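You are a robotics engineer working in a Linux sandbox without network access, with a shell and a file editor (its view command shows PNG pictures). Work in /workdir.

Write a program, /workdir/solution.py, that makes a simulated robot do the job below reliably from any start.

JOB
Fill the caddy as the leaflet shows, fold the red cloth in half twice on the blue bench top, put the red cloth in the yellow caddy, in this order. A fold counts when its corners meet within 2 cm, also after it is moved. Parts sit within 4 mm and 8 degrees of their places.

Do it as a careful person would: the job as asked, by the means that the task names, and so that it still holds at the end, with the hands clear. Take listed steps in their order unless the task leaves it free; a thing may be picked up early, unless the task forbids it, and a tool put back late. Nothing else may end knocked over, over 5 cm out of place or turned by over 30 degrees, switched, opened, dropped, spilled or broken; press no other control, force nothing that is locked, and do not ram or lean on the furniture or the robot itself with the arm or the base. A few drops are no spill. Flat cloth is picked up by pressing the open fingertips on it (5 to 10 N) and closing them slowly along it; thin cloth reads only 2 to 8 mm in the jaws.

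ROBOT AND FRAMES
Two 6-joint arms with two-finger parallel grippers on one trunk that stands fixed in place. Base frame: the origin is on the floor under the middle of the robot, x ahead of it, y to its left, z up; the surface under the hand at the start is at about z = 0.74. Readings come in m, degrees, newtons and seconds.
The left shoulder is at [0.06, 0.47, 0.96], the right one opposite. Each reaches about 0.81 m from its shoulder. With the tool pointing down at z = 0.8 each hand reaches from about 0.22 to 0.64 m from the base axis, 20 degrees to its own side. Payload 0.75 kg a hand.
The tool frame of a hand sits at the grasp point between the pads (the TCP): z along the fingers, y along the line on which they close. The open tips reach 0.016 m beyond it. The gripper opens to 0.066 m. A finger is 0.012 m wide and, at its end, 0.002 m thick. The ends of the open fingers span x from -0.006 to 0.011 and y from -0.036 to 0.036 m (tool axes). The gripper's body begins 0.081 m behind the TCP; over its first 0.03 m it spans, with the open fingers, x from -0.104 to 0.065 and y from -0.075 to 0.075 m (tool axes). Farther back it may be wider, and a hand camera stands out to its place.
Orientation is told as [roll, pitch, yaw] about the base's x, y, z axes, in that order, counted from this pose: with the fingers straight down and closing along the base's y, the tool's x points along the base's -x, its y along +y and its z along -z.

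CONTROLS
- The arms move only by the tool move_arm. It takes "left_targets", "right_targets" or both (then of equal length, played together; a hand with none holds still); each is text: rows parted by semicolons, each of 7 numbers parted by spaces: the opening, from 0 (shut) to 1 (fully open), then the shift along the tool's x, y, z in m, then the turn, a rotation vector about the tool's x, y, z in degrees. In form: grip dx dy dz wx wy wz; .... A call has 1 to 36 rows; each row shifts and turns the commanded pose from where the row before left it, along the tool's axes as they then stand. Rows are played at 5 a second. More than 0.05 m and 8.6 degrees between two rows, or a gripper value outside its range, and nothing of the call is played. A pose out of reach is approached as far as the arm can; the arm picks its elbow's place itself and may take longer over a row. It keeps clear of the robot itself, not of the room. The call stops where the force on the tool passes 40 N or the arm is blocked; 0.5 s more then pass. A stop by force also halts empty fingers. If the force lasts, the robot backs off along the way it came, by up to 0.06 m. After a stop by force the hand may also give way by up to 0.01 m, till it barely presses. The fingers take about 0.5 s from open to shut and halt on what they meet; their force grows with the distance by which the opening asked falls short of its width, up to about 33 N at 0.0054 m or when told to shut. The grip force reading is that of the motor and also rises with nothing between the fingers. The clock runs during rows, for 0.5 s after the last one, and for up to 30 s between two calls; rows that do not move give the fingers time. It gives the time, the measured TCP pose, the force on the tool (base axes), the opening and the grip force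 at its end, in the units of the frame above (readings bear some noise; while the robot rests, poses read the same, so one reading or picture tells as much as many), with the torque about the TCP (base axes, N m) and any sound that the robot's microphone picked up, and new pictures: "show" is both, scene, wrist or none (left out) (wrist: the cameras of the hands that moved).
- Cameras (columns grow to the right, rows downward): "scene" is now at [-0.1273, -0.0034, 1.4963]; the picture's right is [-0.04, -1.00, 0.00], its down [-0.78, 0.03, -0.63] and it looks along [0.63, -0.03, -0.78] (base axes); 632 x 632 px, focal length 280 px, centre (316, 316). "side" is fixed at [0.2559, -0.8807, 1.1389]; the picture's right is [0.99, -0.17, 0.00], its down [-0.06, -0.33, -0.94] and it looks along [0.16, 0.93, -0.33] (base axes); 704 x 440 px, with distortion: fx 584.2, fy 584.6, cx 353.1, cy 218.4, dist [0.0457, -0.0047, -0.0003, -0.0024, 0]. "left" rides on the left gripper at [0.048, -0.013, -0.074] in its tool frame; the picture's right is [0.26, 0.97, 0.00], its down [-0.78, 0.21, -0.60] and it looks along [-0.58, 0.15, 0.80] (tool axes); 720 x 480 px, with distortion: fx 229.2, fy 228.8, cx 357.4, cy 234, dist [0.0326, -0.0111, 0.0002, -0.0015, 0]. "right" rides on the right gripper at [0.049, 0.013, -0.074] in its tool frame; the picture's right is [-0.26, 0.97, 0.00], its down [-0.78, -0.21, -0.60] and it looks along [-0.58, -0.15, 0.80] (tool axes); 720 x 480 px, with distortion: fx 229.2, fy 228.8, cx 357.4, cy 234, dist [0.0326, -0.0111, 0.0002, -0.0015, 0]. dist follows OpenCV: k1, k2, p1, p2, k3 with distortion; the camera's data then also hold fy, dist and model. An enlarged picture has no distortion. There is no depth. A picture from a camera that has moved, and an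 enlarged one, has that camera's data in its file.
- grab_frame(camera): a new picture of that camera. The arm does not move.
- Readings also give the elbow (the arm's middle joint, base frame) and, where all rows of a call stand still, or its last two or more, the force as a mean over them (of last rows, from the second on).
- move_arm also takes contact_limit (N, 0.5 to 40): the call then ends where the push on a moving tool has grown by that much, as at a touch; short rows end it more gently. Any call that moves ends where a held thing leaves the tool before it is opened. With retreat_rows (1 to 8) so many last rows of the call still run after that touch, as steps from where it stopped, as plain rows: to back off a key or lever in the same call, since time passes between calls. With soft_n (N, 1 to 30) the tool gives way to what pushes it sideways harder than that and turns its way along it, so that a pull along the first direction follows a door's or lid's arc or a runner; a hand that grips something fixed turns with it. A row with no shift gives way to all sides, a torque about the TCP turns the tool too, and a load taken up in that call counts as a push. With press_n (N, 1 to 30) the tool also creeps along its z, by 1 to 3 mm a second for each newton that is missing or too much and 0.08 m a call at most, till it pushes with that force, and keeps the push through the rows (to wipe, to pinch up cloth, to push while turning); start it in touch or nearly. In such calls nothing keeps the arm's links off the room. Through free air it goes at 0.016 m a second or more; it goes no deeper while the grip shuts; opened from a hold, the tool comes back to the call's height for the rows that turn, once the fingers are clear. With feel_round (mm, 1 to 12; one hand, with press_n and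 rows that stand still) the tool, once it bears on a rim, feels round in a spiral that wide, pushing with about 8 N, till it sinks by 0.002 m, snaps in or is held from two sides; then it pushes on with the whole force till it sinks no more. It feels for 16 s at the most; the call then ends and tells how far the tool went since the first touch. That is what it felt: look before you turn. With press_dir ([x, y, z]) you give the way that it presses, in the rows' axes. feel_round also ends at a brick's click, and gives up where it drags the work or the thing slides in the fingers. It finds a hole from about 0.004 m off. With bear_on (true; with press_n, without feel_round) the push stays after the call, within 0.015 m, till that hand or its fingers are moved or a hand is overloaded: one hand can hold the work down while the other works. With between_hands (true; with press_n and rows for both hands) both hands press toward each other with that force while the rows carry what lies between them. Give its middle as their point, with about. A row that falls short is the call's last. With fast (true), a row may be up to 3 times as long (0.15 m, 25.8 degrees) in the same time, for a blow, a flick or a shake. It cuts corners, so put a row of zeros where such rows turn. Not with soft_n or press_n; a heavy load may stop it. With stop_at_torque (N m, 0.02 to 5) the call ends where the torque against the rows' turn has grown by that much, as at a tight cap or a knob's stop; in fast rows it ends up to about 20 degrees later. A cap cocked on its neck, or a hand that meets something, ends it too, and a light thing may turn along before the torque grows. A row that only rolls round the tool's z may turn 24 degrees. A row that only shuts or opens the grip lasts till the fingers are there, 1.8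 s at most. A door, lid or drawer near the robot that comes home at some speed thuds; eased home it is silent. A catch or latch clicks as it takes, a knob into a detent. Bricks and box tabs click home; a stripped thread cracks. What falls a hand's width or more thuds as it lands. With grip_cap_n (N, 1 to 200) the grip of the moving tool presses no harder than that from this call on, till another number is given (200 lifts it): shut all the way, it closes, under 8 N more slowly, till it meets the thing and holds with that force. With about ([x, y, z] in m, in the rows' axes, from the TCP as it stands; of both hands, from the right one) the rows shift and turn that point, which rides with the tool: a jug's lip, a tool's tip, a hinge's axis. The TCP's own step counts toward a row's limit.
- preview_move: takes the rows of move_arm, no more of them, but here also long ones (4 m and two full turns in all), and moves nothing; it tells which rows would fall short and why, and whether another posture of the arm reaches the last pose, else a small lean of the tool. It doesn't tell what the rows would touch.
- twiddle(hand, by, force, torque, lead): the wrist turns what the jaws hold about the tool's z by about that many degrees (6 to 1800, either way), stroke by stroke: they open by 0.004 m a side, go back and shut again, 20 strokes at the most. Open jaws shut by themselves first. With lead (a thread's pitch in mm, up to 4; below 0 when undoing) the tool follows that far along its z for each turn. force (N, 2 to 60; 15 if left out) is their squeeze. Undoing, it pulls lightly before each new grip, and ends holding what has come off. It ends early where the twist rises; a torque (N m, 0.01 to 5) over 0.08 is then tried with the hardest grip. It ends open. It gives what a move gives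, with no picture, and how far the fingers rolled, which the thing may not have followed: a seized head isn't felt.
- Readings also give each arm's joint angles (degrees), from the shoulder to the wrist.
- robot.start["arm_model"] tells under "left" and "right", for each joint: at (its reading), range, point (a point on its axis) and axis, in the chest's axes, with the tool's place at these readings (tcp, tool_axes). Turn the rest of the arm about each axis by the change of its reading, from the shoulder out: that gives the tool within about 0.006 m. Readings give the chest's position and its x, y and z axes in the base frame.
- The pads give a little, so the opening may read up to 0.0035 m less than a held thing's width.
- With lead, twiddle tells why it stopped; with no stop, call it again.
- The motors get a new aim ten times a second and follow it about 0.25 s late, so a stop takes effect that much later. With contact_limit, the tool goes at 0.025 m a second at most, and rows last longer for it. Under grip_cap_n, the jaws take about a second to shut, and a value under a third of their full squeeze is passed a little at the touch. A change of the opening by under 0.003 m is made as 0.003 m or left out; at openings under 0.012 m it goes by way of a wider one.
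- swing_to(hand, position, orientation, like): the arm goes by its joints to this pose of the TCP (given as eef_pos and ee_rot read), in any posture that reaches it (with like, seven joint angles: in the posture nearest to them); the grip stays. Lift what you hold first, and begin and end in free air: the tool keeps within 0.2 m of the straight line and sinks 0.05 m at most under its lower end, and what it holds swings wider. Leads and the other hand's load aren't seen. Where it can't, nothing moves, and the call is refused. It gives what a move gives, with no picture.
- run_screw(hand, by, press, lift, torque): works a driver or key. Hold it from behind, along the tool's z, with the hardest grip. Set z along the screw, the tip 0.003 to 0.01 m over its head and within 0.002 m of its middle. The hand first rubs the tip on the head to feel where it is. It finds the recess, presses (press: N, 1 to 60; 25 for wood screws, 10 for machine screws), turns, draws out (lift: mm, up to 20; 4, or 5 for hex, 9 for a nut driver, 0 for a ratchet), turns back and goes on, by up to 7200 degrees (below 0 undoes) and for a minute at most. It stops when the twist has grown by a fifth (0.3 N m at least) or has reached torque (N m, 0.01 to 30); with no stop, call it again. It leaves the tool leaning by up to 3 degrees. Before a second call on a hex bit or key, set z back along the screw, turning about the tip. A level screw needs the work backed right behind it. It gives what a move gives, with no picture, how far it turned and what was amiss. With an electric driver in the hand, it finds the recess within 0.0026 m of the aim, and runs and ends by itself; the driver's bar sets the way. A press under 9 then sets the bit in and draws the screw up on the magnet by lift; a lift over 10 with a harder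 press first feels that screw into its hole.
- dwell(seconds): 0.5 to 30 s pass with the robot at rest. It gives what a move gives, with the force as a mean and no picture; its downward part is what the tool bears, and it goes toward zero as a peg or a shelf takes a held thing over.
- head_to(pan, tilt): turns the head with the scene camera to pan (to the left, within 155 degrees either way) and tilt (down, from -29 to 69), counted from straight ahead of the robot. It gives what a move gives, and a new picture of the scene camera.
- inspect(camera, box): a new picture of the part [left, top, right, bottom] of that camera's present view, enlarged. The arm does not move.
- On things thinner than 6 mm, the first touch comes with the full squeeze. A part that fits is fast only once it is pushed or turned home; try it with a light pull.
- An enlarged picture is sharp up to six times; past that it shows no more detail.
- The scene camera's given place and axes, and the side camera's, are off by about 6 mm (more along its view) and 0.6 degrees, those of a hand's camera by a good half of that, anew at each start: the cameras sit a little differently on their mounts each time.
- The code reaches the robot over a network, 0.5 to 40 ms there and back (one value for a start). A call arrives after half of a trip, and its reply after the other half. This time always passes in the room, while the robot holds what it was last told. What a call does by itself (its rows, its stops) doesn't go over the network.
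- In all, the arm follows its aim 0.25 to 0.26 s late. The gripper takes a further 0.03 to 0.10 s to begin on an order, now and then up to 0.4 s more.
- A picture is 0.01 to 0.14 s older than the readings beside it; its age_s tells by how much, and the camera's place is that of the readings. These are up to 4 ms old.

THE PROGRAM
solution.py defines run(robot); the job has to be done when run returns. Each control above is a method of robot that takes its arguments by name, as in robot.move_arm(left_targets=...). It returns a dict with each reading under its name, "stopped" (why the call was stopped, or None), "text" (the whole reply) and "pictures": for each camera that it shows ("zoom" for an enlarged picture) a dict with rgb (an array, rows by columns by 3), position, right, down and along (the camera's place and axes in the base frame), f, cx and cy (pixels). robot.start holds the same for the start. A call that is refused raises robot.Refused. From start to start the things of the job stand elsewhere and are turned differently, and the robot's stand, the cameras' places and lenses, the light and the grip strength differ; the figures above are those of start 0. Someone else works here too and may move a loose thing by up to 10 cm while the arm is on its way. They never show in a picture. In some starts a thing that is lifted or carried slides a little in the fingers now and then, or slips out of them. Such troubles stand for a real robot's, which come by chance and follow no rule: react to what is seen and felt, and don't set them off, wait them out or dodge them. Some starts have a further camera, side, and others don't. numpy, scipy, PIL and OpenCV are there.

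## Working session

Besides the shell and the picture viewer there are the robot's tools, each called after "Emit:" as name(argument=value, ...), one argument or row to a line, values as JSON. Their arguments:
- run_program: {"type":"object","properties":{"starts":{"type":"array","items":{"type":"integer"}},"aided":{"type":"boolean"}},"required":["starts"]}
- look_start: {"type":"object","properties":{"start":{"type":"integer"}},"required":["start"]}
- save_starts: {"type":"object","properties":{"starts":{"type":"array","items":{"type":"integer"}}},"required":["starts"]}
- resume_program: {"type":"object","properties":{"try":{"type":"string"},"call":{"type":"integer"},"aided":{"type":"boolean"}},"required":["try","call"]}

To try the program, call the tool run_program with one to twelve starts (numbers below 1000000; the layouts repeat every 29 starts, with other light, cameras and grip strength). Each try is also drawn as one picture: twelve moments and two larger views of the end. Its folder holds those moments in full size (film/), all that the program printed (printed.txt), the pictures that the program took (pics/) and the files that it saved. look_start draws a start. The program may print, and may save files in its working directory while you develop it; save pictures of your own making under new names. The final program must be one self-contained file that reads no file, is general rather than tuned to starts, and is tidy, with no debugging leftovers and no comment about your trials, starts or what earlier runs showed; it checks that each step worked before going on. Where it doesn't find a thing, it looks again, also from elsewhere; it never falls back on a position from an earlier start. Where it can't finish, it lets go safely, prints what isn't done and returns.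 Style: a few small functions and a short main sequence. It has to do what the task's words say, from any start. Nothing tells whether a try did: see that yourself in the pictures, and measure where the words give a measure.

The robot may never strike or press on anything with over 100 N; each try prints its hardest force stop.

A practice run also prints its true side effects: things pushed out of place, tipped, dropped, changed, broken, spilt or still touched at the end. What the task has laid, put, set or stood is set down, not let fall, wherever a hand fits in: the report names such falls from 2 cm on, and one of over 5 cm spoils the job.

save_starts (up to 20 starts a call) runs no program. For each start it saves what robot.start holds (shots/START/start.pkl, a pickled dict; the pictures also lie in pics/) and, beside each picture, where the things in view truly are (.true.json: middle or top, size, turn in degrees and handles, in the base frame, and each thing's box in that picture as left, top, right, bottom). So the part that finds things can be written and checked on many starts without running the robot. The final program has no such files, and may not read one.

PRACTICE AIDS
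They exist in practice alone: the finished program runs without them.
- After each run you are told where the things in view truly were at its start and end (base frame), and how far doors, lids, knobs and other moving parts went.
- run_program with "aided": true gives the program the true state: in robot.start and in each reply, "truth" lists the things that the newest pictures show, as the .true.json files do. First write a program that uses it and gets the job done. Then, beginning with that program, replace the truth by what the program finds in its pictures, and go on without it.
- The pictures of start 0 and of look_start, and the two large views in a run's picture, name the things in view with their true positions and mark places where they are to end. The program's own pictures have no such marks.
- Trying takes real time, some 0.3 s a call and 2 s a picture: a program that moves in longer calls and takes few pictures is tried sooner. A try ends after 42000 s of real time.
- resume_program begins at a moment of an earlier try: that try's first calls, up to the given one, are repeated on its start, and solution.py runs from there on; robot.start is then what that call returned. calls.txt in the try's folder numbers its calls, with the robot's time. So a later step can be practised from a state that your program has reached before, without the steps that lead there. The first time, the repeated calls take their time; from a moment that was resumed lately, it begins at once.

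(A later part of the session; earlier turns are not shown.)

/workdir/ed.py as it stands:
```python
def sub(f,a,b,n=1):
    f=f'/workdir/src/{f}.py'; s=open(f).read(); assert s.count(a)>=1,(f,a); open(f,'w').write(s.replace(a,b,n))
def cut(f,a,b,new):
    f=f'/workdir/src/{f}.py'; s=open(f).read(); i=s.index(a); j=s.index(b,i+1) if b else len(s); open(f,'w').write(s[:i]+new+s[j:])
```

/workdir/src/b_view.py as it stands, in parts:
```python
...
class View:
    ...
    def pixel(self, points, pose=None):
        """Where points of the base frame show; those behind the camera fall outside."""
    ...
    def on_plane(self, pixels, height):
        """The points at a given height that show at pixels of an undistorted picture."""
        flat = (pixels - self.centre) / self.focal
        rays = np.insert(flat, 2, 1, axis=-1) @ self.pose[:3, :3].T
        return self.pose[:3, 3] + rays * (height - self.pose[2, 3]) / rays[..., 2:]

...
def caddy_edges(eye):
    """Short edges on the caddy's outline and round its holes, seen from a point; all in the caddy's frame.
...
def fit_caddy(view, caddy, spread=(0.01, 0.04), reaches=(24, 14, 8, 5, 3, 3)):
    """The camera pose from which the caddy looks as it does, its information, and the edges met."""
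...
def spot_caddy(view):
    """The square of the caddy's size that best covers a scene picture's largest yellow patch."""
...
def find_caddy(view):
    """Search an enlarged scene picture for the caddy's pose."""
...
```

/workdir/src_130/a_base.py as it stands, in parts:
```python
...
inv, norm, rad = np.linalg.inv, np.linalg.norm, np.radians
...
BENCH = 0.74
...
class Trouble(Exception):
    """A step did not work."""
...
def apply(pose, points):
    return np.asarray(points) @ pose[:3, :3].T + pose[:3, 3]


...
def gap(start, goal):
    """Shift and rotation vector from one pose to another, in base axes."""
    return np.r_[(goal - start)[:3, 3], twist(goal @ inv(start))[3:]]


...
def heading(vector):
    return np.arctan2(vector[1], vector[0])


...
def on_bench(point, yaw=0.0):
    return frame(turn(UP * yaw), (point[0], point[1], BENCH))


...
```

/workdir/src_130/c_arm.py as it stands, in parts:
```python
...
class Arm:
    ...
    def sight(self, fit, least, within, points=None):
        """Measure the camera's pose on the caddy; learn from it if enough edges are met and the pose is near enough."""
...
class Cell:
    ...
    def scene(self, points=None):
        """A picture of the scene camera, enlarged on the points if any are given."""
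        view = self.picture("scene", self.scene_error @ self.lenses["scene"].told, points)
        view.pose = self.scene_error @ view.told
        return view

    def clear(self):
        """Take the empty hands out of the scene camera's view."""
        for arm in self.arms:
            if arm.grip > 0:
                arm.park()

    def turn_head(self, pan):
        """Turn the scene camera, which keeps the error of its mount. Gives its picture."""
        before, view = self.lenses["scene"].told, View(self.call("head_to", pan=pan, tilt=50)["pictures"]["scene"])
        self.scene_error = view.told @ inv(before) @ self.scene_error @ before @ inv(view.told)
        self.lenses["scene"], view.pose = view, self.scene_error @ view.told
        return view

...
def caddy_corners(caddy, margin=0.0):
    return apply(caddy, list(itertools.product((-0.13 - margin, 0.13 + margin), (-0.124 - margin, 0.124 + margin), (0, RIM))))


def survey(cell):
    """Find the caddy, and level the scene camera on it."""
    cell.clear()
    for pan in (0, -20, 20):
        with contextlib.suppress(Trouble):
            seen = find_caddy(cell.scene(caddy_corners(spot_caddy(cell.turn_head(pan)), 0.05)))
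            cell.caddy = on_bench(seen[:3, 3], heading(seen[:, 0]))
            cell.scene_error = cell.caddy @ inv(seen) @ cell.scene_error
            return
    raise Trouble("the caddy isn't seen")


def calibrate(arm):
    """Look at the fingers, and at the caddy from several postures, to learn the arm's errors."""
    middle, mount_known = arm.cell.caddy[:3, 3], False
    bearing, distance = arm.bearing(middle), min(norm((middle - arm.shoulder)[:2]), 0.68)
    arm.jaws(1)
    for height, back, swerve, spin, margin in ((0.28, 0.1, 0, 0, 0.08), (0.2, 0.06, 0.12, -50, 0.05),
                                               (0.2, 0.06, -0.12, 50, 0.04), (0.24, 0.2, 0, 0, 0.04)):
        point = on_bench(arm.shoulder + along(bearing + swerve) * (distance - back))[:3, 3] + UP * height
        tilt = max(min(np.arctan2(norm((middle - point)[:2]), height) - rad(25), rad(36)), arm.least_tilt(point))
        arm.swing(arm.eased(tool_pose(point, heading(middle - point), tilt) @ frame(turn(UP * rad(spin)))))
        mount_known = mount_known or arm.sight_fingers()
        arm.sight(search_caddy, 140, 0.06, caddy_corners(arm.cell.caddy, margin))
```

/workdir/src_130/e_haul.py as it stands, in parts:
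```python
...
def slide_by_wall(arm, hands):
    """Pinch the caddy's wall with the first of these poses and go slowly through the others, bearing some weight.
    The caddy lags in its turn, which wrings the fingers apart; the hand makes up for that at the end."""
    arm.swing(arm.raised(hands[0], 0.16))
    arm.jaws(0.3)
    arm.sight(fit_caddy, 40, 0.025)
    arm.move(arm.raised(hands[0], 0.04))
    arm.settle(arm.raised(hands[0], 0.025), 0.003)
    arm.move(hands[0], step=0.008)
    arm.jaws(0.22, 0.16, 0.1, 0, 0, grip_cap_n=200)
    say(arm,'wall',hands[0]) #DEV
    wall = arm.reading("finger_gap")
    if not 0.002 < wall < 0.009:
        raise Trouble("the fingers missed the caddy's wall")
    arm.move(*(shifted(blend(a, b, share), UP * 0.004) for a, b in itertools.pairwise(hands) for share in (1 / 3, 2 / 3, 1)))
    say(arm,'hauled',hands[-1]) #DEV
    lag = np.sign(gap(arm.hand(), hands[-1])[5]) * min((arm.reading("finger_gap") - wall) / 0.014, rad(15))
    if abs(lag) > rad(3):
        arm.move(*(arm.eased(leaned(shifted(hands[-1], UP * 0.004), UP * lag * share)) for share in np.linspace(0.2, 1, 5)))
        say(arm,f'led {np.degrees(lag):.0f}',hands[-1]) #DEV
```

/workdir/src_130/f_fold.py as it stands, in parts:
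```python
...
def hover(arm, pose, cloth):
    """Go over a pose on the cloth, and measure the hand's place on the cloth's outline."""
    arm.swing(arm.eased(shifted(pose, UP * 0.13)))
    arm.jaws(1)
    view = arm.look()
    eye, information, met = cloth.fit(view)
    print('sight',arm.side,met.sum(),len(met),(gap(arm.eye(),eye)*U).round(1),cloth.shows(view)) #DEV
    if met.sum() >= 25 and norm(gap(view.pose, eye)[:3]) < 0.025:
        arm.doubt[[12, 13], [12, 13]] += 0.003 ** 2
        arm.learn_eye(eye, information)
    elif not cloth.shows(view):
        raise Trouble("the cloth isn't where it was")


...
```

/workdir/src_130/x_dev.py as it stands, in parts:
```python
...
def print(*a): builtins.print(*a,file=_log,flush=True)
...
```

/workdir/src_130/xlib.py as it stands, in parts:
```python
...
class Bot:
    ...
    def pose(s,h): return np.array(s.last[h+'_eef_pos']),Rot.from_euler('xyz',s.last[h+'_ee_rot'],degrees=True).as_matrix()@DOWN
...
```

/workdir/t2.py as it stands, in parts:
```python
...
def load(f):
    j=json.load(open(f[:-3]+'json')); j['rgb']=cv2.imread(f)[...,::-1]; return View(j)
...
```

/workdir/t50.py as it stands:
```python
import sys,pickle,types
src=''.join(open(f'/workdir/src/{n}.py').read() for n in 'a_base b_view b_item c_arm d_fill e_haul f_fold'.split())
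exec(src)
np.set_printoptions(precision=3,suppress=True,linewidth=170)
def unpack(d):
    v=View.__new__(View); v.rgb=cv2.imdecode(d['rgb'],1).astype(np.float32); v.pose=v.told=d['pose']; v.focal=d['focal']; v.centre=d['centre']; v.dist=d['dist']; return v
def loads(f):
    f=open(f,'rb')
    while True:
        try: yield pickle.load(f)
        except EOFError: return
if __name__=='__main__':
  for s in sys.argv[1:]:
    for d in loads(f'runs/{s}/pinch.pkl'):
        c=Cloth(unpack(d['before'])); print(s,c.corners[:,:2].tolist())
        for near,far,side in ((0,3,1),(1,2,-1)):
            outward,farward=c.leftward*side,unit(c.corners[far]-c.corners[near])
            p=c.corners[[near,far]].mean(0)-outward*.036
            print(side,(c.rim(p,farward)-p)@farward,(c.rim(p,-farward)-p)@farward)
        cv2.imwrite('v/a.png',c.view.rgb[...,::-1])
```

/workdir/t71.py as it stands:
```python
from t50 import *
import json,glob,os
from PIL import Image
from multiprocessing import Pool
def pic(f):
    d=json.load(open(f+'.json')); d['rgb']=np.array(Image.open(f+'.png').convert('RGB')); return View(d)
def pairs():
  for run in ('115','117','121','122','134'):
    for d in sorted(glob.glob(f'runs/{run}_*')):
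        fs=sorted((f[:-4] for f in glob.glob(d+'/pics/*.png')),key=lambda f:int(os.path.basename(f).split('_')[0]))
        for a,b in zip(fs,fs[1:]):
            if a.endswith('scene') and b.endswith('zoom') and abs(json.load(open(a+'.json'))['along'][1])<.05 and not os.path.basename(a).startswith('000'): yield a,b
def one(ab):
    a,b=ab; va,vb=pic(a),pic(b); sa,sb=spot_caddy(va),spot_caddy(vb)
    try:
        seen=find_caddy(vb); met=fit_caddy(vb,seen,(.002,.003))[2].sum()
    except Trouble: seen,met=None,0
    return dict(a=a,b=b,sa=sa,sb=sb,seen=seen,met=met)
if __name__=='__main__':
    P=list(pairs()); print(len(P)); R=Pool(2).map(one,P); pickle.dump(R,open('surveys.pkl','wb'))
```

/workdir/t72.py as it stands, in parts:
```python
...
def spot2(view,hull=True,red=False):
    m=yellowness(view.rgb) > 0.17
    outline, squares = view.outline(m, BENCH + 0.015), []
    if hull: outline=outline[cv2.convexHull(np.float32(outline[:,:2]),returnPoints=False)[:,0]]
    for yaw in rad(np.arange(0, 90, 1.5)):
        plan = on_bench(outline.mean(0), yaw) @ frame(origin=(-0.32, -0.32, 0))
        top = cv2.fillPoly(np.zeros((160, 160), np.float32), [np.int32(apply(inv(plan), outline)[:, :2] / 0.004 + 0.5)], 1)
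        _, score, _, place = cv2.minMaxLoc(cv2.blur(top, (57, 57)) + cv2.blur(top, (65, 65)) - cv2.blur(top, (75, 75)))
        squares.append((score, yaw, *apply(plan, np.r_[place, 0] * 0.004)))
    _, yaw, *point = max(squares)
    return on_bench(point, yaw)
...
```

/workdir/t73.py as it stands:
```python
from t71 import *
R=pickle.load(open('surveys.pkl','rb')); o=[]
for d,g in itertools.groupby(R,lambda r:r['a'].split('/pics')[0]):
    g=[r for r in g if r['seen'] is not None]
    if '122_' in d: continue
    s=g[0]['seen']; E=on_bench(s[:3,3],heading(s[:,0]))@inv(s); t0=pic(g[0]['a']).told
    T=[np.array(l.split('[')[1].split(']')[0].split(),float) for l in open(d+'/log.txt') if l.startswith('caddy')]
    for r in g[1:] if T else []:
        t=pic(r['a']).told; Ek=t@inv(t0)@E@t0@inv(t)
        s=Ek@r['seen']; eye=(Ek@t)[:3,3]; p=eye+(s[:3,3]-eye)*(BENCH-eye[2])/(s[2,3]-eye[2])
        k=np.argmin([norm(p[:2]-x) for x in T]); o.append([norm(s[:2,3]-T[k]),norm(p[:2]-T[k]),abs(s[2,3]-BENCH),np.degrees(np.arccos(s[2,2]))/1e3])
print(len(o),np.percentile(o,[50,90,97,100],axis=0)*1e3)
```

```bash
cd /workdir && sed -i 's/^print(len(o).*/        if o[-1][1]>.003: print(r["b"][5:],len(g),len(T),(np.array(o[-1])*1e3).round(1),(p[:2]-T[k])*1e3)/' t73.py && python3 t73.py
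```

```text
134_start240/pics/561_zoom 14 10 [27.  26.7  0.4  0.9] [ 17.32  -20.283]
134_start241/pics/521_zoom 10 6 [23.7 20.   4.5  0.7] [  9.013 -17.904]
134_start242/pics/540_zoom 8 4 [ 9.9 10.   0.1  0.3] [-7.673  6.437]
134_start243/pics/520_zoom 6 2 [204.1 197.5   9.3   0.5] [  89.    -176.304]
134_start244/pics/462_zoom 6 2 [13.1 18.1  8.8  0.4] [-3.572 17.773]
134_start245/pics/523_zoom 9 5 [19.2 19.6  1.1  0.5] [  3.796 -19.244]
134_start246/pics/503_zoom 7 3 [ 8.2 12.9 13.2  0.4] [-5.024 11.917]
134_start246/pics/613_zoom 7 3 [4.9 3.1 5.6 0.7] [0.589 3.041]
134_start246/pics/628_zoom 7 3 [4.3 3.  4.7 0.6] [0.517 2.971]
134_start247/pics/485_zoom 6 2 [4.1 4.  0.  0.9] [-1.445 -3.778]
134_start248/pics/481_zoom 8 4 [9.1 8.4 0.8 0.7] [-8.391 -0.84 ]
134_start248/pics/586_zoom 8 4 [6.3 3.1 6.7 1.2] [1.434 2.752]
134_start249/pics/527_zoom 8 4 [11.9 11.5  1.1  0.2] [-8.25  -7.996]
134_start249/pics/639_zoom 8 4 [4.8 4.5 0.9 0.2] [-0.71   4.404]
134_start249/pics/654_zoom 8 4 [4.8 4.4 1.4 0.2] [-0.574  4.363]
134_start250/pics/544_zoom 8 4 [3.4 5.1 2.  0.7] [-5.104  0.439]
```

```bash
cd /workdir && cat > t74.py <<'E'
from t71 import *
R={r['b']:r for r in pickle.load(open('surveys.pkl','rb'))}; ims=[]
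for a in sys.argv[1:]:
    s,n=a.split(':'); r=R[f'runs/134_start{s}/pics/{n}_zoom']; v=pic(r['b']); im=v.rgb.astype(np.uint8)[...,::-1].copy()
    seen=find_caddy(v); e,_=caddy_edges(apply(inv(seen),v.pose[:3,3])); met=fit_caddy(v,seen,(.002,.003))[2]; print(a,met.sum(),r['met'],gap(r['seen'],seen)*1e3)
    for p,m in zip(v.pixel(apply(seen,e[0])),met): cv2.circle(im,tuple(p.round().astype(int)),1,(255,0,0) if m else (0,0,255),-1)
    ims.append(cv2.resize(im,(600,600)))
cv2.imwrite('v/a.png',np.hstack(ims))
E
python3 t74.py 241:521 249:639 240:724; grep '^caddy\|^over\|SAVE' runs/134_start241/log.txt | tail -14 | cut -c1-90
```

```text
241:521 185 185 [ 0.  0.  0. -0.  0. -0.]
249:639 175 175 [ 0.  0.  0.  0. -0.  0.]
240:724 180 180 [ 0.  0.  0.  0.  0. -0.]
over 196 1.3
over 196 1.3
caddy [ 0.515 -0.389] 159.0 off plan [ 20. -24.  13.] seen [-1.  1.  0.] [[0, 2, 0, 0], [0
caddy [ 0.49  -0.393] 146.0 off plan [-14.  -2.   7.] seen [-1.  2. -0.] [[-1, 0, 0, 0], [
caddy [ 0.483 -0.391] 142.0 off plan [-7. -3.  2.] seen [-1.  1.  0.] [[0, 1, 0, 0], [0, 1
caddy [ 0.399 -0.118] 6.0 off plan [14.  7.  6.] seen [-0.  0. -0.] [[-1, 0, 0, 0], [-1, 0
SAVE turned 617.3
over 155 0.5
SAVE laid 724.3
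over 163 0.5
caddy [ 0.557 -0.383] 136.0 off plan [ 17. -12.  -7.] seen [-1.  2. -0.] [[1, 0, 0, 0], [-
caddy [ 0.482 -0.335] 170.0 off plan [-11.  19.  -9.] seen [-0. -0.  1.] [[-1, 2, 0, 0], [
SAVE put_away 788.9
SAVE check 795.0
```

View /workdir/v/a.png

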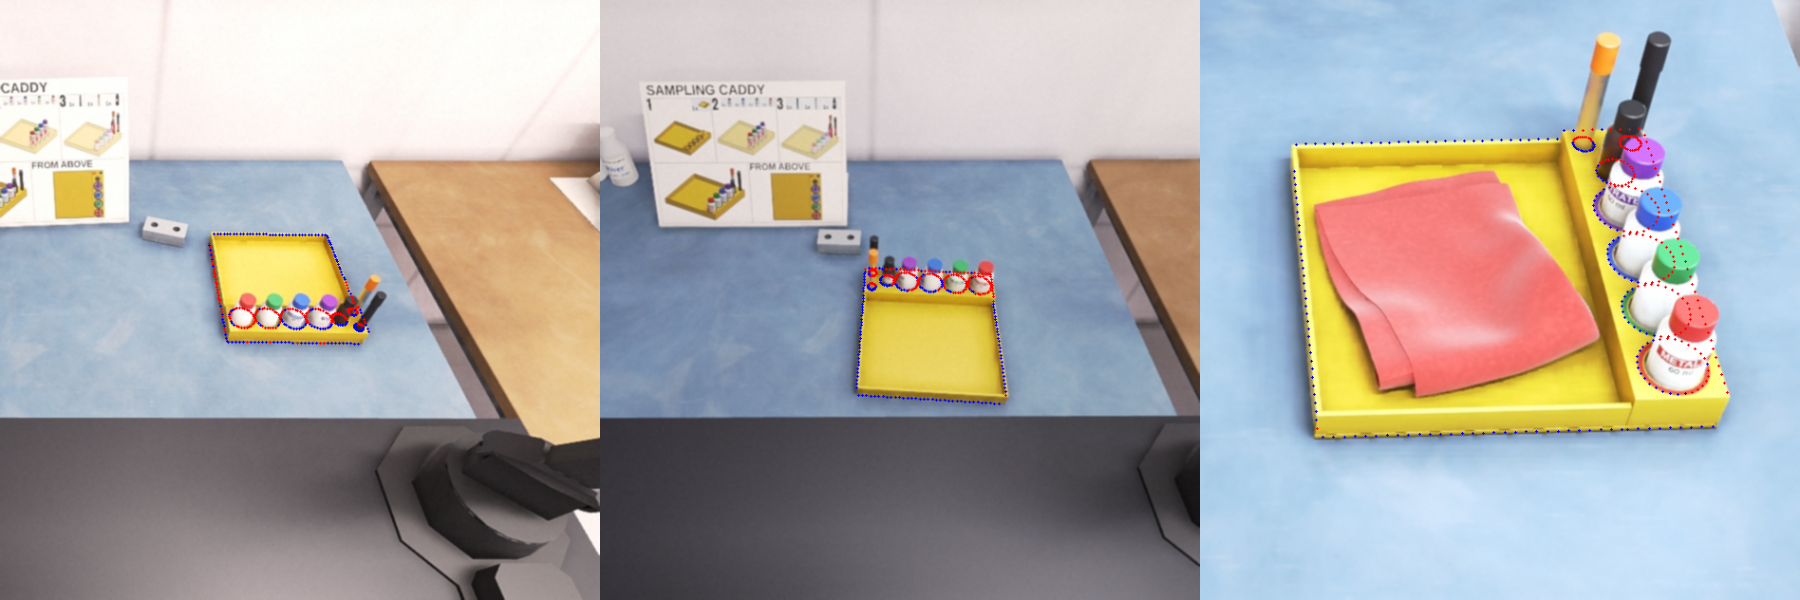

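```bash
cd /workdir && cat > p4.py <<'E'
from ed import *
cut('c_arm','def survey','def calibrate','''def survey(cell):
    """Find the caddy. The first time, the scene camera is levelled on it."""
    cell.clear()
    for pan in (0, -20, 20):
        with contextlib.suppress(Trouble):
            view = cell.scene(caddy_corners(spot_caddy(cell.turn_head(pan)), 0.05))
            seen = find_caddy(view)
            if cell.caddy is None:
                cell.caddy = on_bench(seen[:3, 3], heading(seen[:, 0]))
                cell.scene_error = cell.caddy @ inv(seen) @ cell.scene_error
            else:
                cell.caddy = on_bench(view.on_plane(view.pixel(seen[:3, 3]), BENCH), heading(seen[:, 0]))
            return
    raise Trouble("the caddy isn't seen")


''')
sub('b_view','''        top = cv2.fillPoly(np.zeros((160, 160), np.float32), [np.int32(apply(inv(plan), outline)[:, :2] / 0.004 + 0.5)], 1)
''','''        hull = cv2.convexHull(np.int32(apply(inv(plan), outline)[:, :2] / 0.004 + 0.5))
        top = cv2.fillConvexPoly(np.zeros((160, 160), np.float32), hull, 1)
''')
sub('e_haul','''    arm.sight(fit_caddy, 40, 0.025)
''','''    arm.doubt[[12, 13], [12, 13]] += 0.003 ** 2
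    arm.sight(fit_caddy, 40, 0.025)
''')
E
python3 p4.py; sed -n '/SAVE fill/,$p' runs/134_start236/log.txt | grep -v '^TEXT' | cut -c1-200 | head -20
```

```text
SAVE fill 420.2
C see 421.5 [234, 608, 1] rel [[49, -380, 1], [347, -350, 0], [297, 28, 0]] S 493 pairs 298 300 0.743 1.0 
  seen [[0, 1], [-1, 4], [-4, 3], [-1, 1]] box-own [-1, 1] [-4, 3] size [297, 380] 7
C see 422.5 [234, 608, 1] rel [[49, -380, 1], [347, -350, 0], [297, 28, 0]] S 493 pairs 298 300 0.743 1.0 
  seen [[0, 1], [-1, 4], [-4, 3], [-1, 1]] box-own [-1, 1] [-4, 3] size [297, 380] 7
sight left 50 139 [-1.4  2.  -0.9  0.3  0.2  0. ] True
felt [-0. -1.] [-1, -1, 1] [-1.7, 0.5, 16.0]
slid l t 431.1 [0.399 0.209 0.758] [ 4.5  4.   0.5 -0.  -0.1  0.5] F [-8.2, 9.4, 10.5] gap 0.0654 0.0
C see 436.3 [251, 569, 1] rel [[2, -381, 1], [297, -391, 0], [299, -8, 0]] S 491 pairs 299 295 0.743 1.0 
  seen [[-1, 1], [-1, 4], [-1, 5], [-1, 2]] box-own [-2, 2] [-4, 4] size [298, 378] 0
sight left 53 142 [ 0.1  0.1 -0.1  0.1  0.   0. ] True
felt [-0. -1.] [2, -3, 0] [-3.0, 3.2, 12.4]
slid l t 444.0 [0.396 0.208 0.757] [1.2 3.3 0.2 0.1 0.  0.7] F [10.7, -7.0, 3.2] gap 0.0654 0.1
C see 449.2 [252, 571, 1] rel [[-6, -379, 1], [290, -395, 0], [298, -12, 0]] S 490 pairs 298 296 0.742 1.0 
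  seen [[-1, 1], [0, 3], [-2, 4], [-2, 2]] box-own [-2, 2] [-4, 3] size [297, 376] -1
sight left 52 140 [ 0.1  0.   0.1  0.  -0.  -0. ] True
felt [-0. -1.] [0, 0, 0] [3.8, -2.8, 14.6]
slid l t 456.7 [0.395 0.207 0.757] [-0.1  2.8  0.1  0.3  0.   0.5] F [-8.4, 8.2, 8.8] gap 0.0655 0.0
C see 461.9 [252, 571, 1] rel [[-7, -382, 1], [287, -398, 0], [298, -15, 0]] S 491 pairs 298 294 0.743 1.0 
  seen [[0, 1], [-1, 5], [-2, 4], [-1, 0]] box-own [-2, 1] [-4, 4] size [297, 378] -1
```

View /workdir/runs/134_start236/film.png

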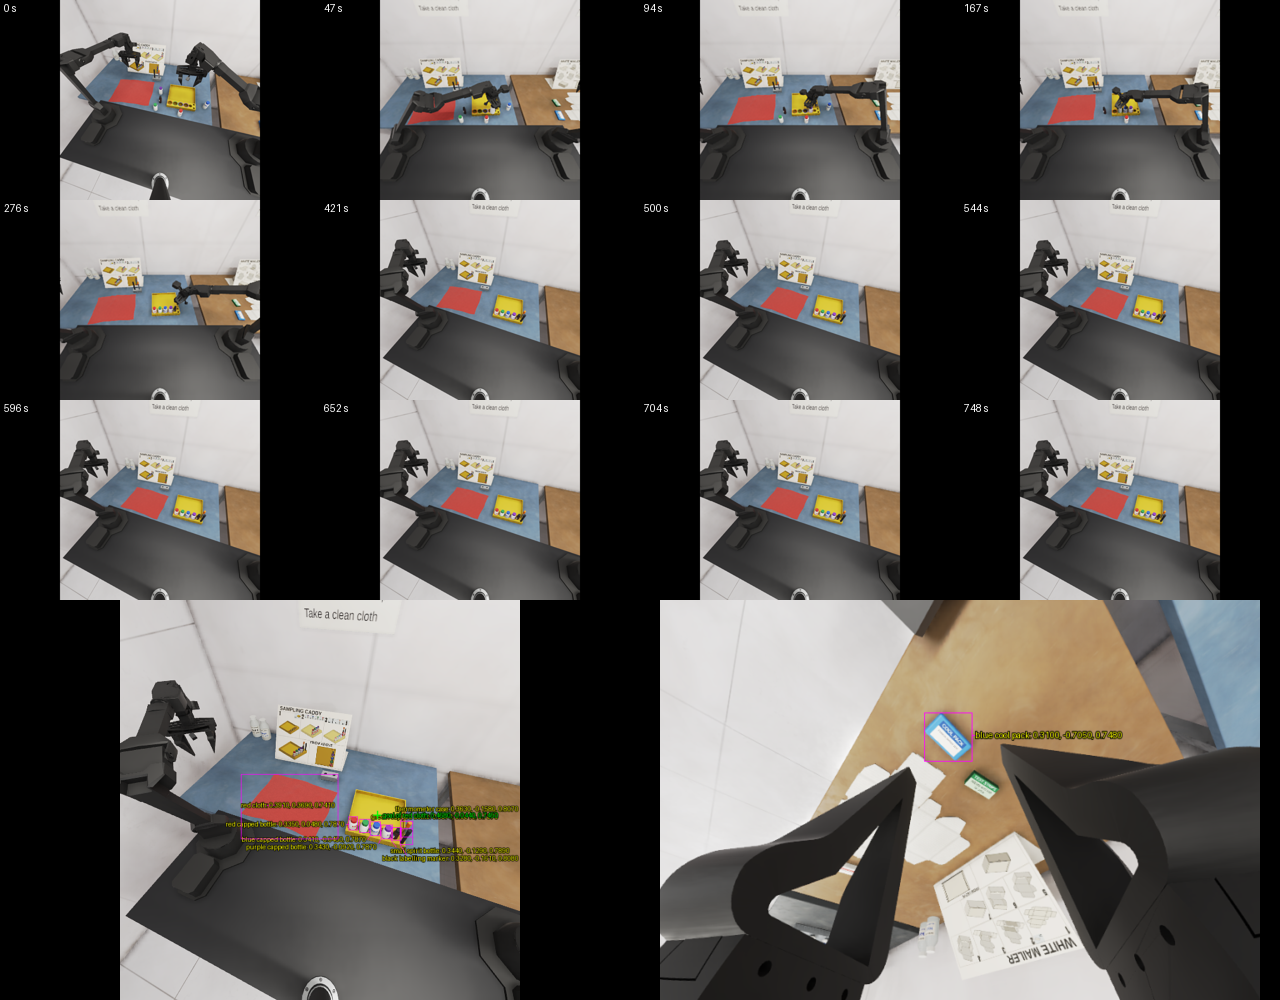

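```bash
cd /workdir && wc -l src/{a_base,b_view,b_item,c_arm,d_fill,e_haul,f_fold,g_main}.py && cat src/g_main.py && cat src/e_haul.py
```

```text
  114 src/a_base.py
  282 src/b_view.py
  148 src/b_item.py
  389 src/c_arm.py
  373 src/d_fill.py
  111 src/e_haul.py
  374 src/f_fold.py
  101 src/g_main.py
 1892 total
# ---------------------------------------------------------------- the job

def withdraw(cell):
    """Let go safely: what a hand holds is lowered first."""
    for arm in cell.arms:
        with contextlib.suppress(Trouble, cell.robot.Refused):
            drop = (arm.tip() if arm.held is None else (arm.hand() @ arm.held)[:3, 3])[2] - BENCH - 0.01
            if arm.grip == 0 and arm.reading("finger_gap") > 0.001 and drop > 0.01:
                arm.move(arm.eased(shifted(arm.hand(), -UP * drop)), contact_limit=15)
        with contextlib.suppress(Trouble, cell.robot.Refused):
            arm.held = None
            arm.jaws(max(arm.grip, 0.7))
            if arm.tip()[2] < BENCH + 0.15:
                rise(arm)


def persist(cell, step, *arguments, till=None):
    """Take a step with the cloth, and anew after a mishap; `till` looks whether it has worked."""
    for _ in range(3):
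        try:
            outcome = step(cell, *arguments)
            if till is None:
                return outcome
        except Trouble as trouble:
            print(f"{trouble}; trying again")
            withdraw(cell)
        if till and till():
            return
    raise Trouble(f"the step '{step.__name__.replace('_', ' ')}' doesn't work")


def halved(cell, size, side):
    """Whether the cloth, which had that depth and width, is now half as long on one side."""
    cloth = see_cloth(cell)
    seen = np.array([cloth.depth, cloth.width])
    if np.abs(seen - size / (1 + np.eye(2)[side])).max() < 0.035:
        return True
    if np.abs(seen - size).max() < 0.045:
        return False
    raise Trouble("the cloth is out of shape")


def in_bay(cell):
    """Whether the cloth lies in the caddy's bay."""
    cloth = see_cloth(cell)
    cloth_truth(cell,'bay',F=cell.caddy@frame(origin=BAY)) #DEV
    return norm((apply(inv(cell.caddy), cloth.middle) - BAY)[:2]) < 0.07


def fold(cell):
    flat = see_cloth(cell)
    size = np.array([flat.depth, flat.width])
    persist(cell, first_fold, flat.depth, till=lambda: halved(cell, size, 0))
    cell.more=dict(size=size); save(cell,'fold1') #DEV
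    persist(cell, second_fold, persist(cell, Brink, END_GRIP), till=lambda: halved(cell, size / (2, 1), 1))


def put_away(cell):
    """Slide the caddy within the left hand's reach, lay the cloth in it, and slide it back."""
    overview(cell)
    home = cell.caddy
    haul(cell, BERTHS, 0.018)
    try:
        cell.left.doubt[range(12, 15), range(12, 15)] += 0.008 ** 2
        calibrate(cell.left)
        errors = cell.left.errors
        persist(cell, turn_cloth)
        cell.more=dict(home=home,errors=errors); save(cell,'turned') #DEV
        persist(cell, lay_in, persist(cell, Brink, CORNER_GRIP), errors, till=lambda: in_bay(cell))
        save(cell,'laid') #DEV
    finally:
        withdraw(cell)
        haul(cell, [home], 0.026)


def check(cell):
    """Look it all over; a part that has left its hole is put back."""
    missing = [part.name for part in PARTS if not (seated(cell, part) or stow(cell, part))] + ["cloth"] * (not in_bay(cell))
    if missing:
        raise Trouble(f"not seen in the caddy: {', '.join(missing)}")


def run(robot):
    cell = Cell(robot)
    todo = {"fill the caddy": fill, "fold the cloth": fold, "put the cloth in the caddy": put_away, "check it all": check}
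    try:
        _note(robot.start) #DEV
        survey(cell)
        if TRUTH: cell.G=to_scene(cell) #DEV
        for arm in cell.arms:
            calibrate(arm)
            arm.park()
        for name, step in list(todo.items()):
            step(cell)
            del todo[name]
            save(cell,step.__name__) #DEV
        print("The job is done.")
    except Exception as trouble:
        import traceback; print(traceback.format_exc()[-900:]) #DEV
        withdraw(cell)
        print(f"Stopped, because {trouble}. Not done: {', '.join(todo)}.")
# ---------------------------------------------------------------- sliding the caddy

BERTHS = [on_bench(point) for point in ((0.385, -0.125), (0.37, -0.13), (0.35, -0.135))]   # the left hand reaches the bay there
PIVOT = frame(origin=(0.06, 0, 0))  # the filled caddy turns most readily about this point
WALL_GRIPS = np.array([             # in the caddy's frame; none leans over the parts
    tip_pose((x, y, 0.013 + 0.008 * np.sin(tilt)), yaw, tilt)
    for xs, ys, yaws, tilts in [([-0.128], (-0.08, 0, 0.06), (90, -90), (0, 15, 30)),
                                ((-0.085, -0.04), (-0.122, 0.122), [0], (0, 15, 30)),
                                ([-0.04], (-0.122, 0.122), [180], [0]), ([-0.08], (-0.122, 0.122), [180], (0, 15))]
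    for x, y, yaw, tilt in itertools.product(xs, ys, rad(yaws), rad(tilts))])


def find_clutter(cell):
    """Points of the bench that something other than the filled caddy covers."""
    view = overview(cell)
    covered = np.float32(colours(view) != "bench")
    own = [caddy_corners(cell.caddy, 0.008), *(corners_round(part, seat(cell.caddy, part), 0.005) for part in PARTS)]
    for points in own:
        view.blank(covered, points)
    points = np.array(list(itertools.product(np.arange(0.18, 0.76, 0.01), np.arange(-0.8, 0.3, 0.01), [BENCH])))
    return points[sample(cv2.blur(covered, (5, 5)), view.pixel(points)[None])[0] > 0.6]


def swept(route, clutter):
    """How many points of the clutter the caddy meets in these poses."""
    return (np.abs(apply_each(inv(route), clutter[None])[0, ..., :2]) < 0.145).all(-1).any(0).sum()


def routes(start, goal):
    """Ways for the caddy, as poses a short step apart: its pivot goes by a third place, and it turns on the way."""
    (first, last), yaw = ((pose @ PIVOT)[:2, 3] for pose in (start, goal)), heading(start[:, 0])
    spin = heading((inv(start) @ goal)[:, 0])
    places = [first, last, *itertools.product((0.42, 0.46, 0.5), (min(first[1], last[1]) - 0.04, (first[1] + last[1]) / 2))]
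    spins = [spin] if abs(spin) < rad(140) else [spin, spin - 2 * np.pi * np.sign(spin)]
    for spin, via, share in itertools.product(spins, places, (0, 0.5, 1)):
        stops, steps = np.array([[*first, yaw], [*via, yaw + spin * share], [*last, yaw + spin]]), []
        for a, b in itertools.pairwise(stops):
            steps += list(np.linspace(a, b, int(np.ceil(norm((b - a) / [0.02, 0.02, rad(7)]))), endpoint=False))
        yield np.array([on_bench(step, step[2]) @ inv(PIVOT) for step in steps + [stops[-1]]])


def grip_costs(arm, route):
    """For each step of a route and each wall grip: how hard it wrings the fingers; inf where the arm can't follow."""
    hands = route[:, None] @ WALL_GRIPS
    points, wrists = hands[..., :3, 3], hands[..., :3, 3] - WRIST * hands[..., :3, 2]
    stretch, outward = norm(wrists - arm.shoulder, axis=-1), unit((wrists - arm.shoulder)[..., :2])
    lean, spin = ((hands[..., :2, 2] * outward).sum(-1), np.cross(hands[..., :3, 1], UP)[..., :2])
    fine = ((0.22 + 0.5 * lean < stretch) & (stretch < 0.575) & ((spin * outward).sum(-1) > np.cos(rad(150)))
            & (np.minimum(points, (points + wrists) / 2)[..., 0] > 0.29))
    weights = apply_each(route, np.array([[[0.04, 0, 0]]]))[0, :, 0]
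    shifts, turns = np.diff(weights, axis=0), np.diff(np.unwrap([heading(pose[:, 0]) for pose in route]))
    lengths = np.hypot(norm(shifts, axis=1), 0.1 * turns)[:, None]
    torques = 0.1 ** 2 * turns[:, None] + np.cross(weights[1:, None] - points[1:], shifts[:, None])[..., 2]
    return np.where(fine[1:] & fine[:-1], lengths * (1 + np.abs(lean[1:]) + (torques / lengths / 0.08) ** 4), np.inf)


def plan_haul(arm, route, clutter):
    """The cost of a route with its best grips, the first of these, and the part of the route that it serves."""
    totals, lasts = np.zeros(len(WALL_GRIPS)), np.zeros(len(WALL_GRIPS), int)
    for costs in grip_costs(arm, route)[::-1]:
        change = totals > totals.min() + 0.5
        totals, lasts = costs + np.where(change, totals.min() + 0.5, totals), np.where(change, 1, lasts + 1)
    return totals.min() + 0.05 * swept(route, clutter), WALL_GRIPS[totals.argmin()], route[:lasts[totals.argmin()] + 1]


def haul(cell, goals, within):
    """Slide the caddy by its wall to the clearest of some poses, till its corners are about that near their places."""
    arm, clutter = cell.right, find_clutter(cell)
    goal = min(goals, key=lambda goal: swept(goal[None], clutter))
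    print('goal',goal[:2,3],[swept(g[None],clutter) for g in goals]) #DEV
    for slack in np.linspace(0, 0.014, 8):
        if norm(gap(cell.caddy, goal) * np.repeat([1, 0.11], 3)) < within + slack:
            return
        cost, grip, route = min((plan_haul(arm, route, clutter) for route in routes(cell.caddy, goal)), key=lambda plan: plan[0])
        print('haul',round(cost,2),len(route),grip[:3,3],np.degrees([heading(grip[:,1])-np.pi/2,np.arccos(-grip[2,2])]).round(),route[-1][:2,3],round(np.degrees(heading(route[-1][:,0])))) #DEV
        if cost == np.inf:
            break
        try:
            slide_by_wall(arm, route @ grip)
        except Trouble as trouble:
            print(f"{trouble}; trying again")
        arm.jaws(0.2, 0.3)
        arm.move(arm.raised(arm.hand(), 0.04), arm.raised(arm.hand(), 0.15), step=0.02)
        survey(cell)
        caddy_truth(cell,route[-1]) #DEV
    raise Trouble("the caddy doesn't slide to its place")


def slide_by_wall(arm, hands):
    """Pinch the caddy's wall with the first of these poses and go slowly through the others, bearing some weight.
    The caddy lags in its turn, which wrings the fingers apart; the hand makes up for that at the end."""
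    arm.swing(arm.raised(hands[0], 0.16))
    arm.jaws(0.3)
    arm.doubt[[12, 13], [12, 13]] += 0.003 ** 2
    arm.sight(fit_caddy, 40, 0.025)
    arm.move(arm.raised(hands[0], 0.04))
    arm.settle(arm.raised(hands[0], 0.025), 0.003)
    arm.move(hands[0], step=0.008)
    arm.jaws(0.22, 0.16, 0.1, 0, 0, grip_cap_n=200)
    say(arm,'wall',hands[0]) #DEV
    wall = arm.reading("finger_gap")
    if not 0.002 < wall < 0.009:
        raise Trouble("the fingers missed the caddy's wall")
    arm.move(*(shifted(blend(a, b, share), UP * 0.004) for a, b in itertools.pairwise(hands) for share in (1 / 3, 2 / 3, 1)))
    say(arm,'hauled',hands[-1]) #DEV
    lag = np.sign(gap(arm.hand(), hands[-1])[5]) * min((arm.reading("finger_gap") - wall) / 0.014, rad(15))
    if abs(lag) > rad(3):
        arm.move(*(arm.eased(leaned(shifted(hands[-1], UP * 0.004), UP * lag * share)) for share in np.linspace(0.2, 1, 5)))
        say(arm,f'led {np.degrees(lag):.0f}',hands[-1]) #DEV
```

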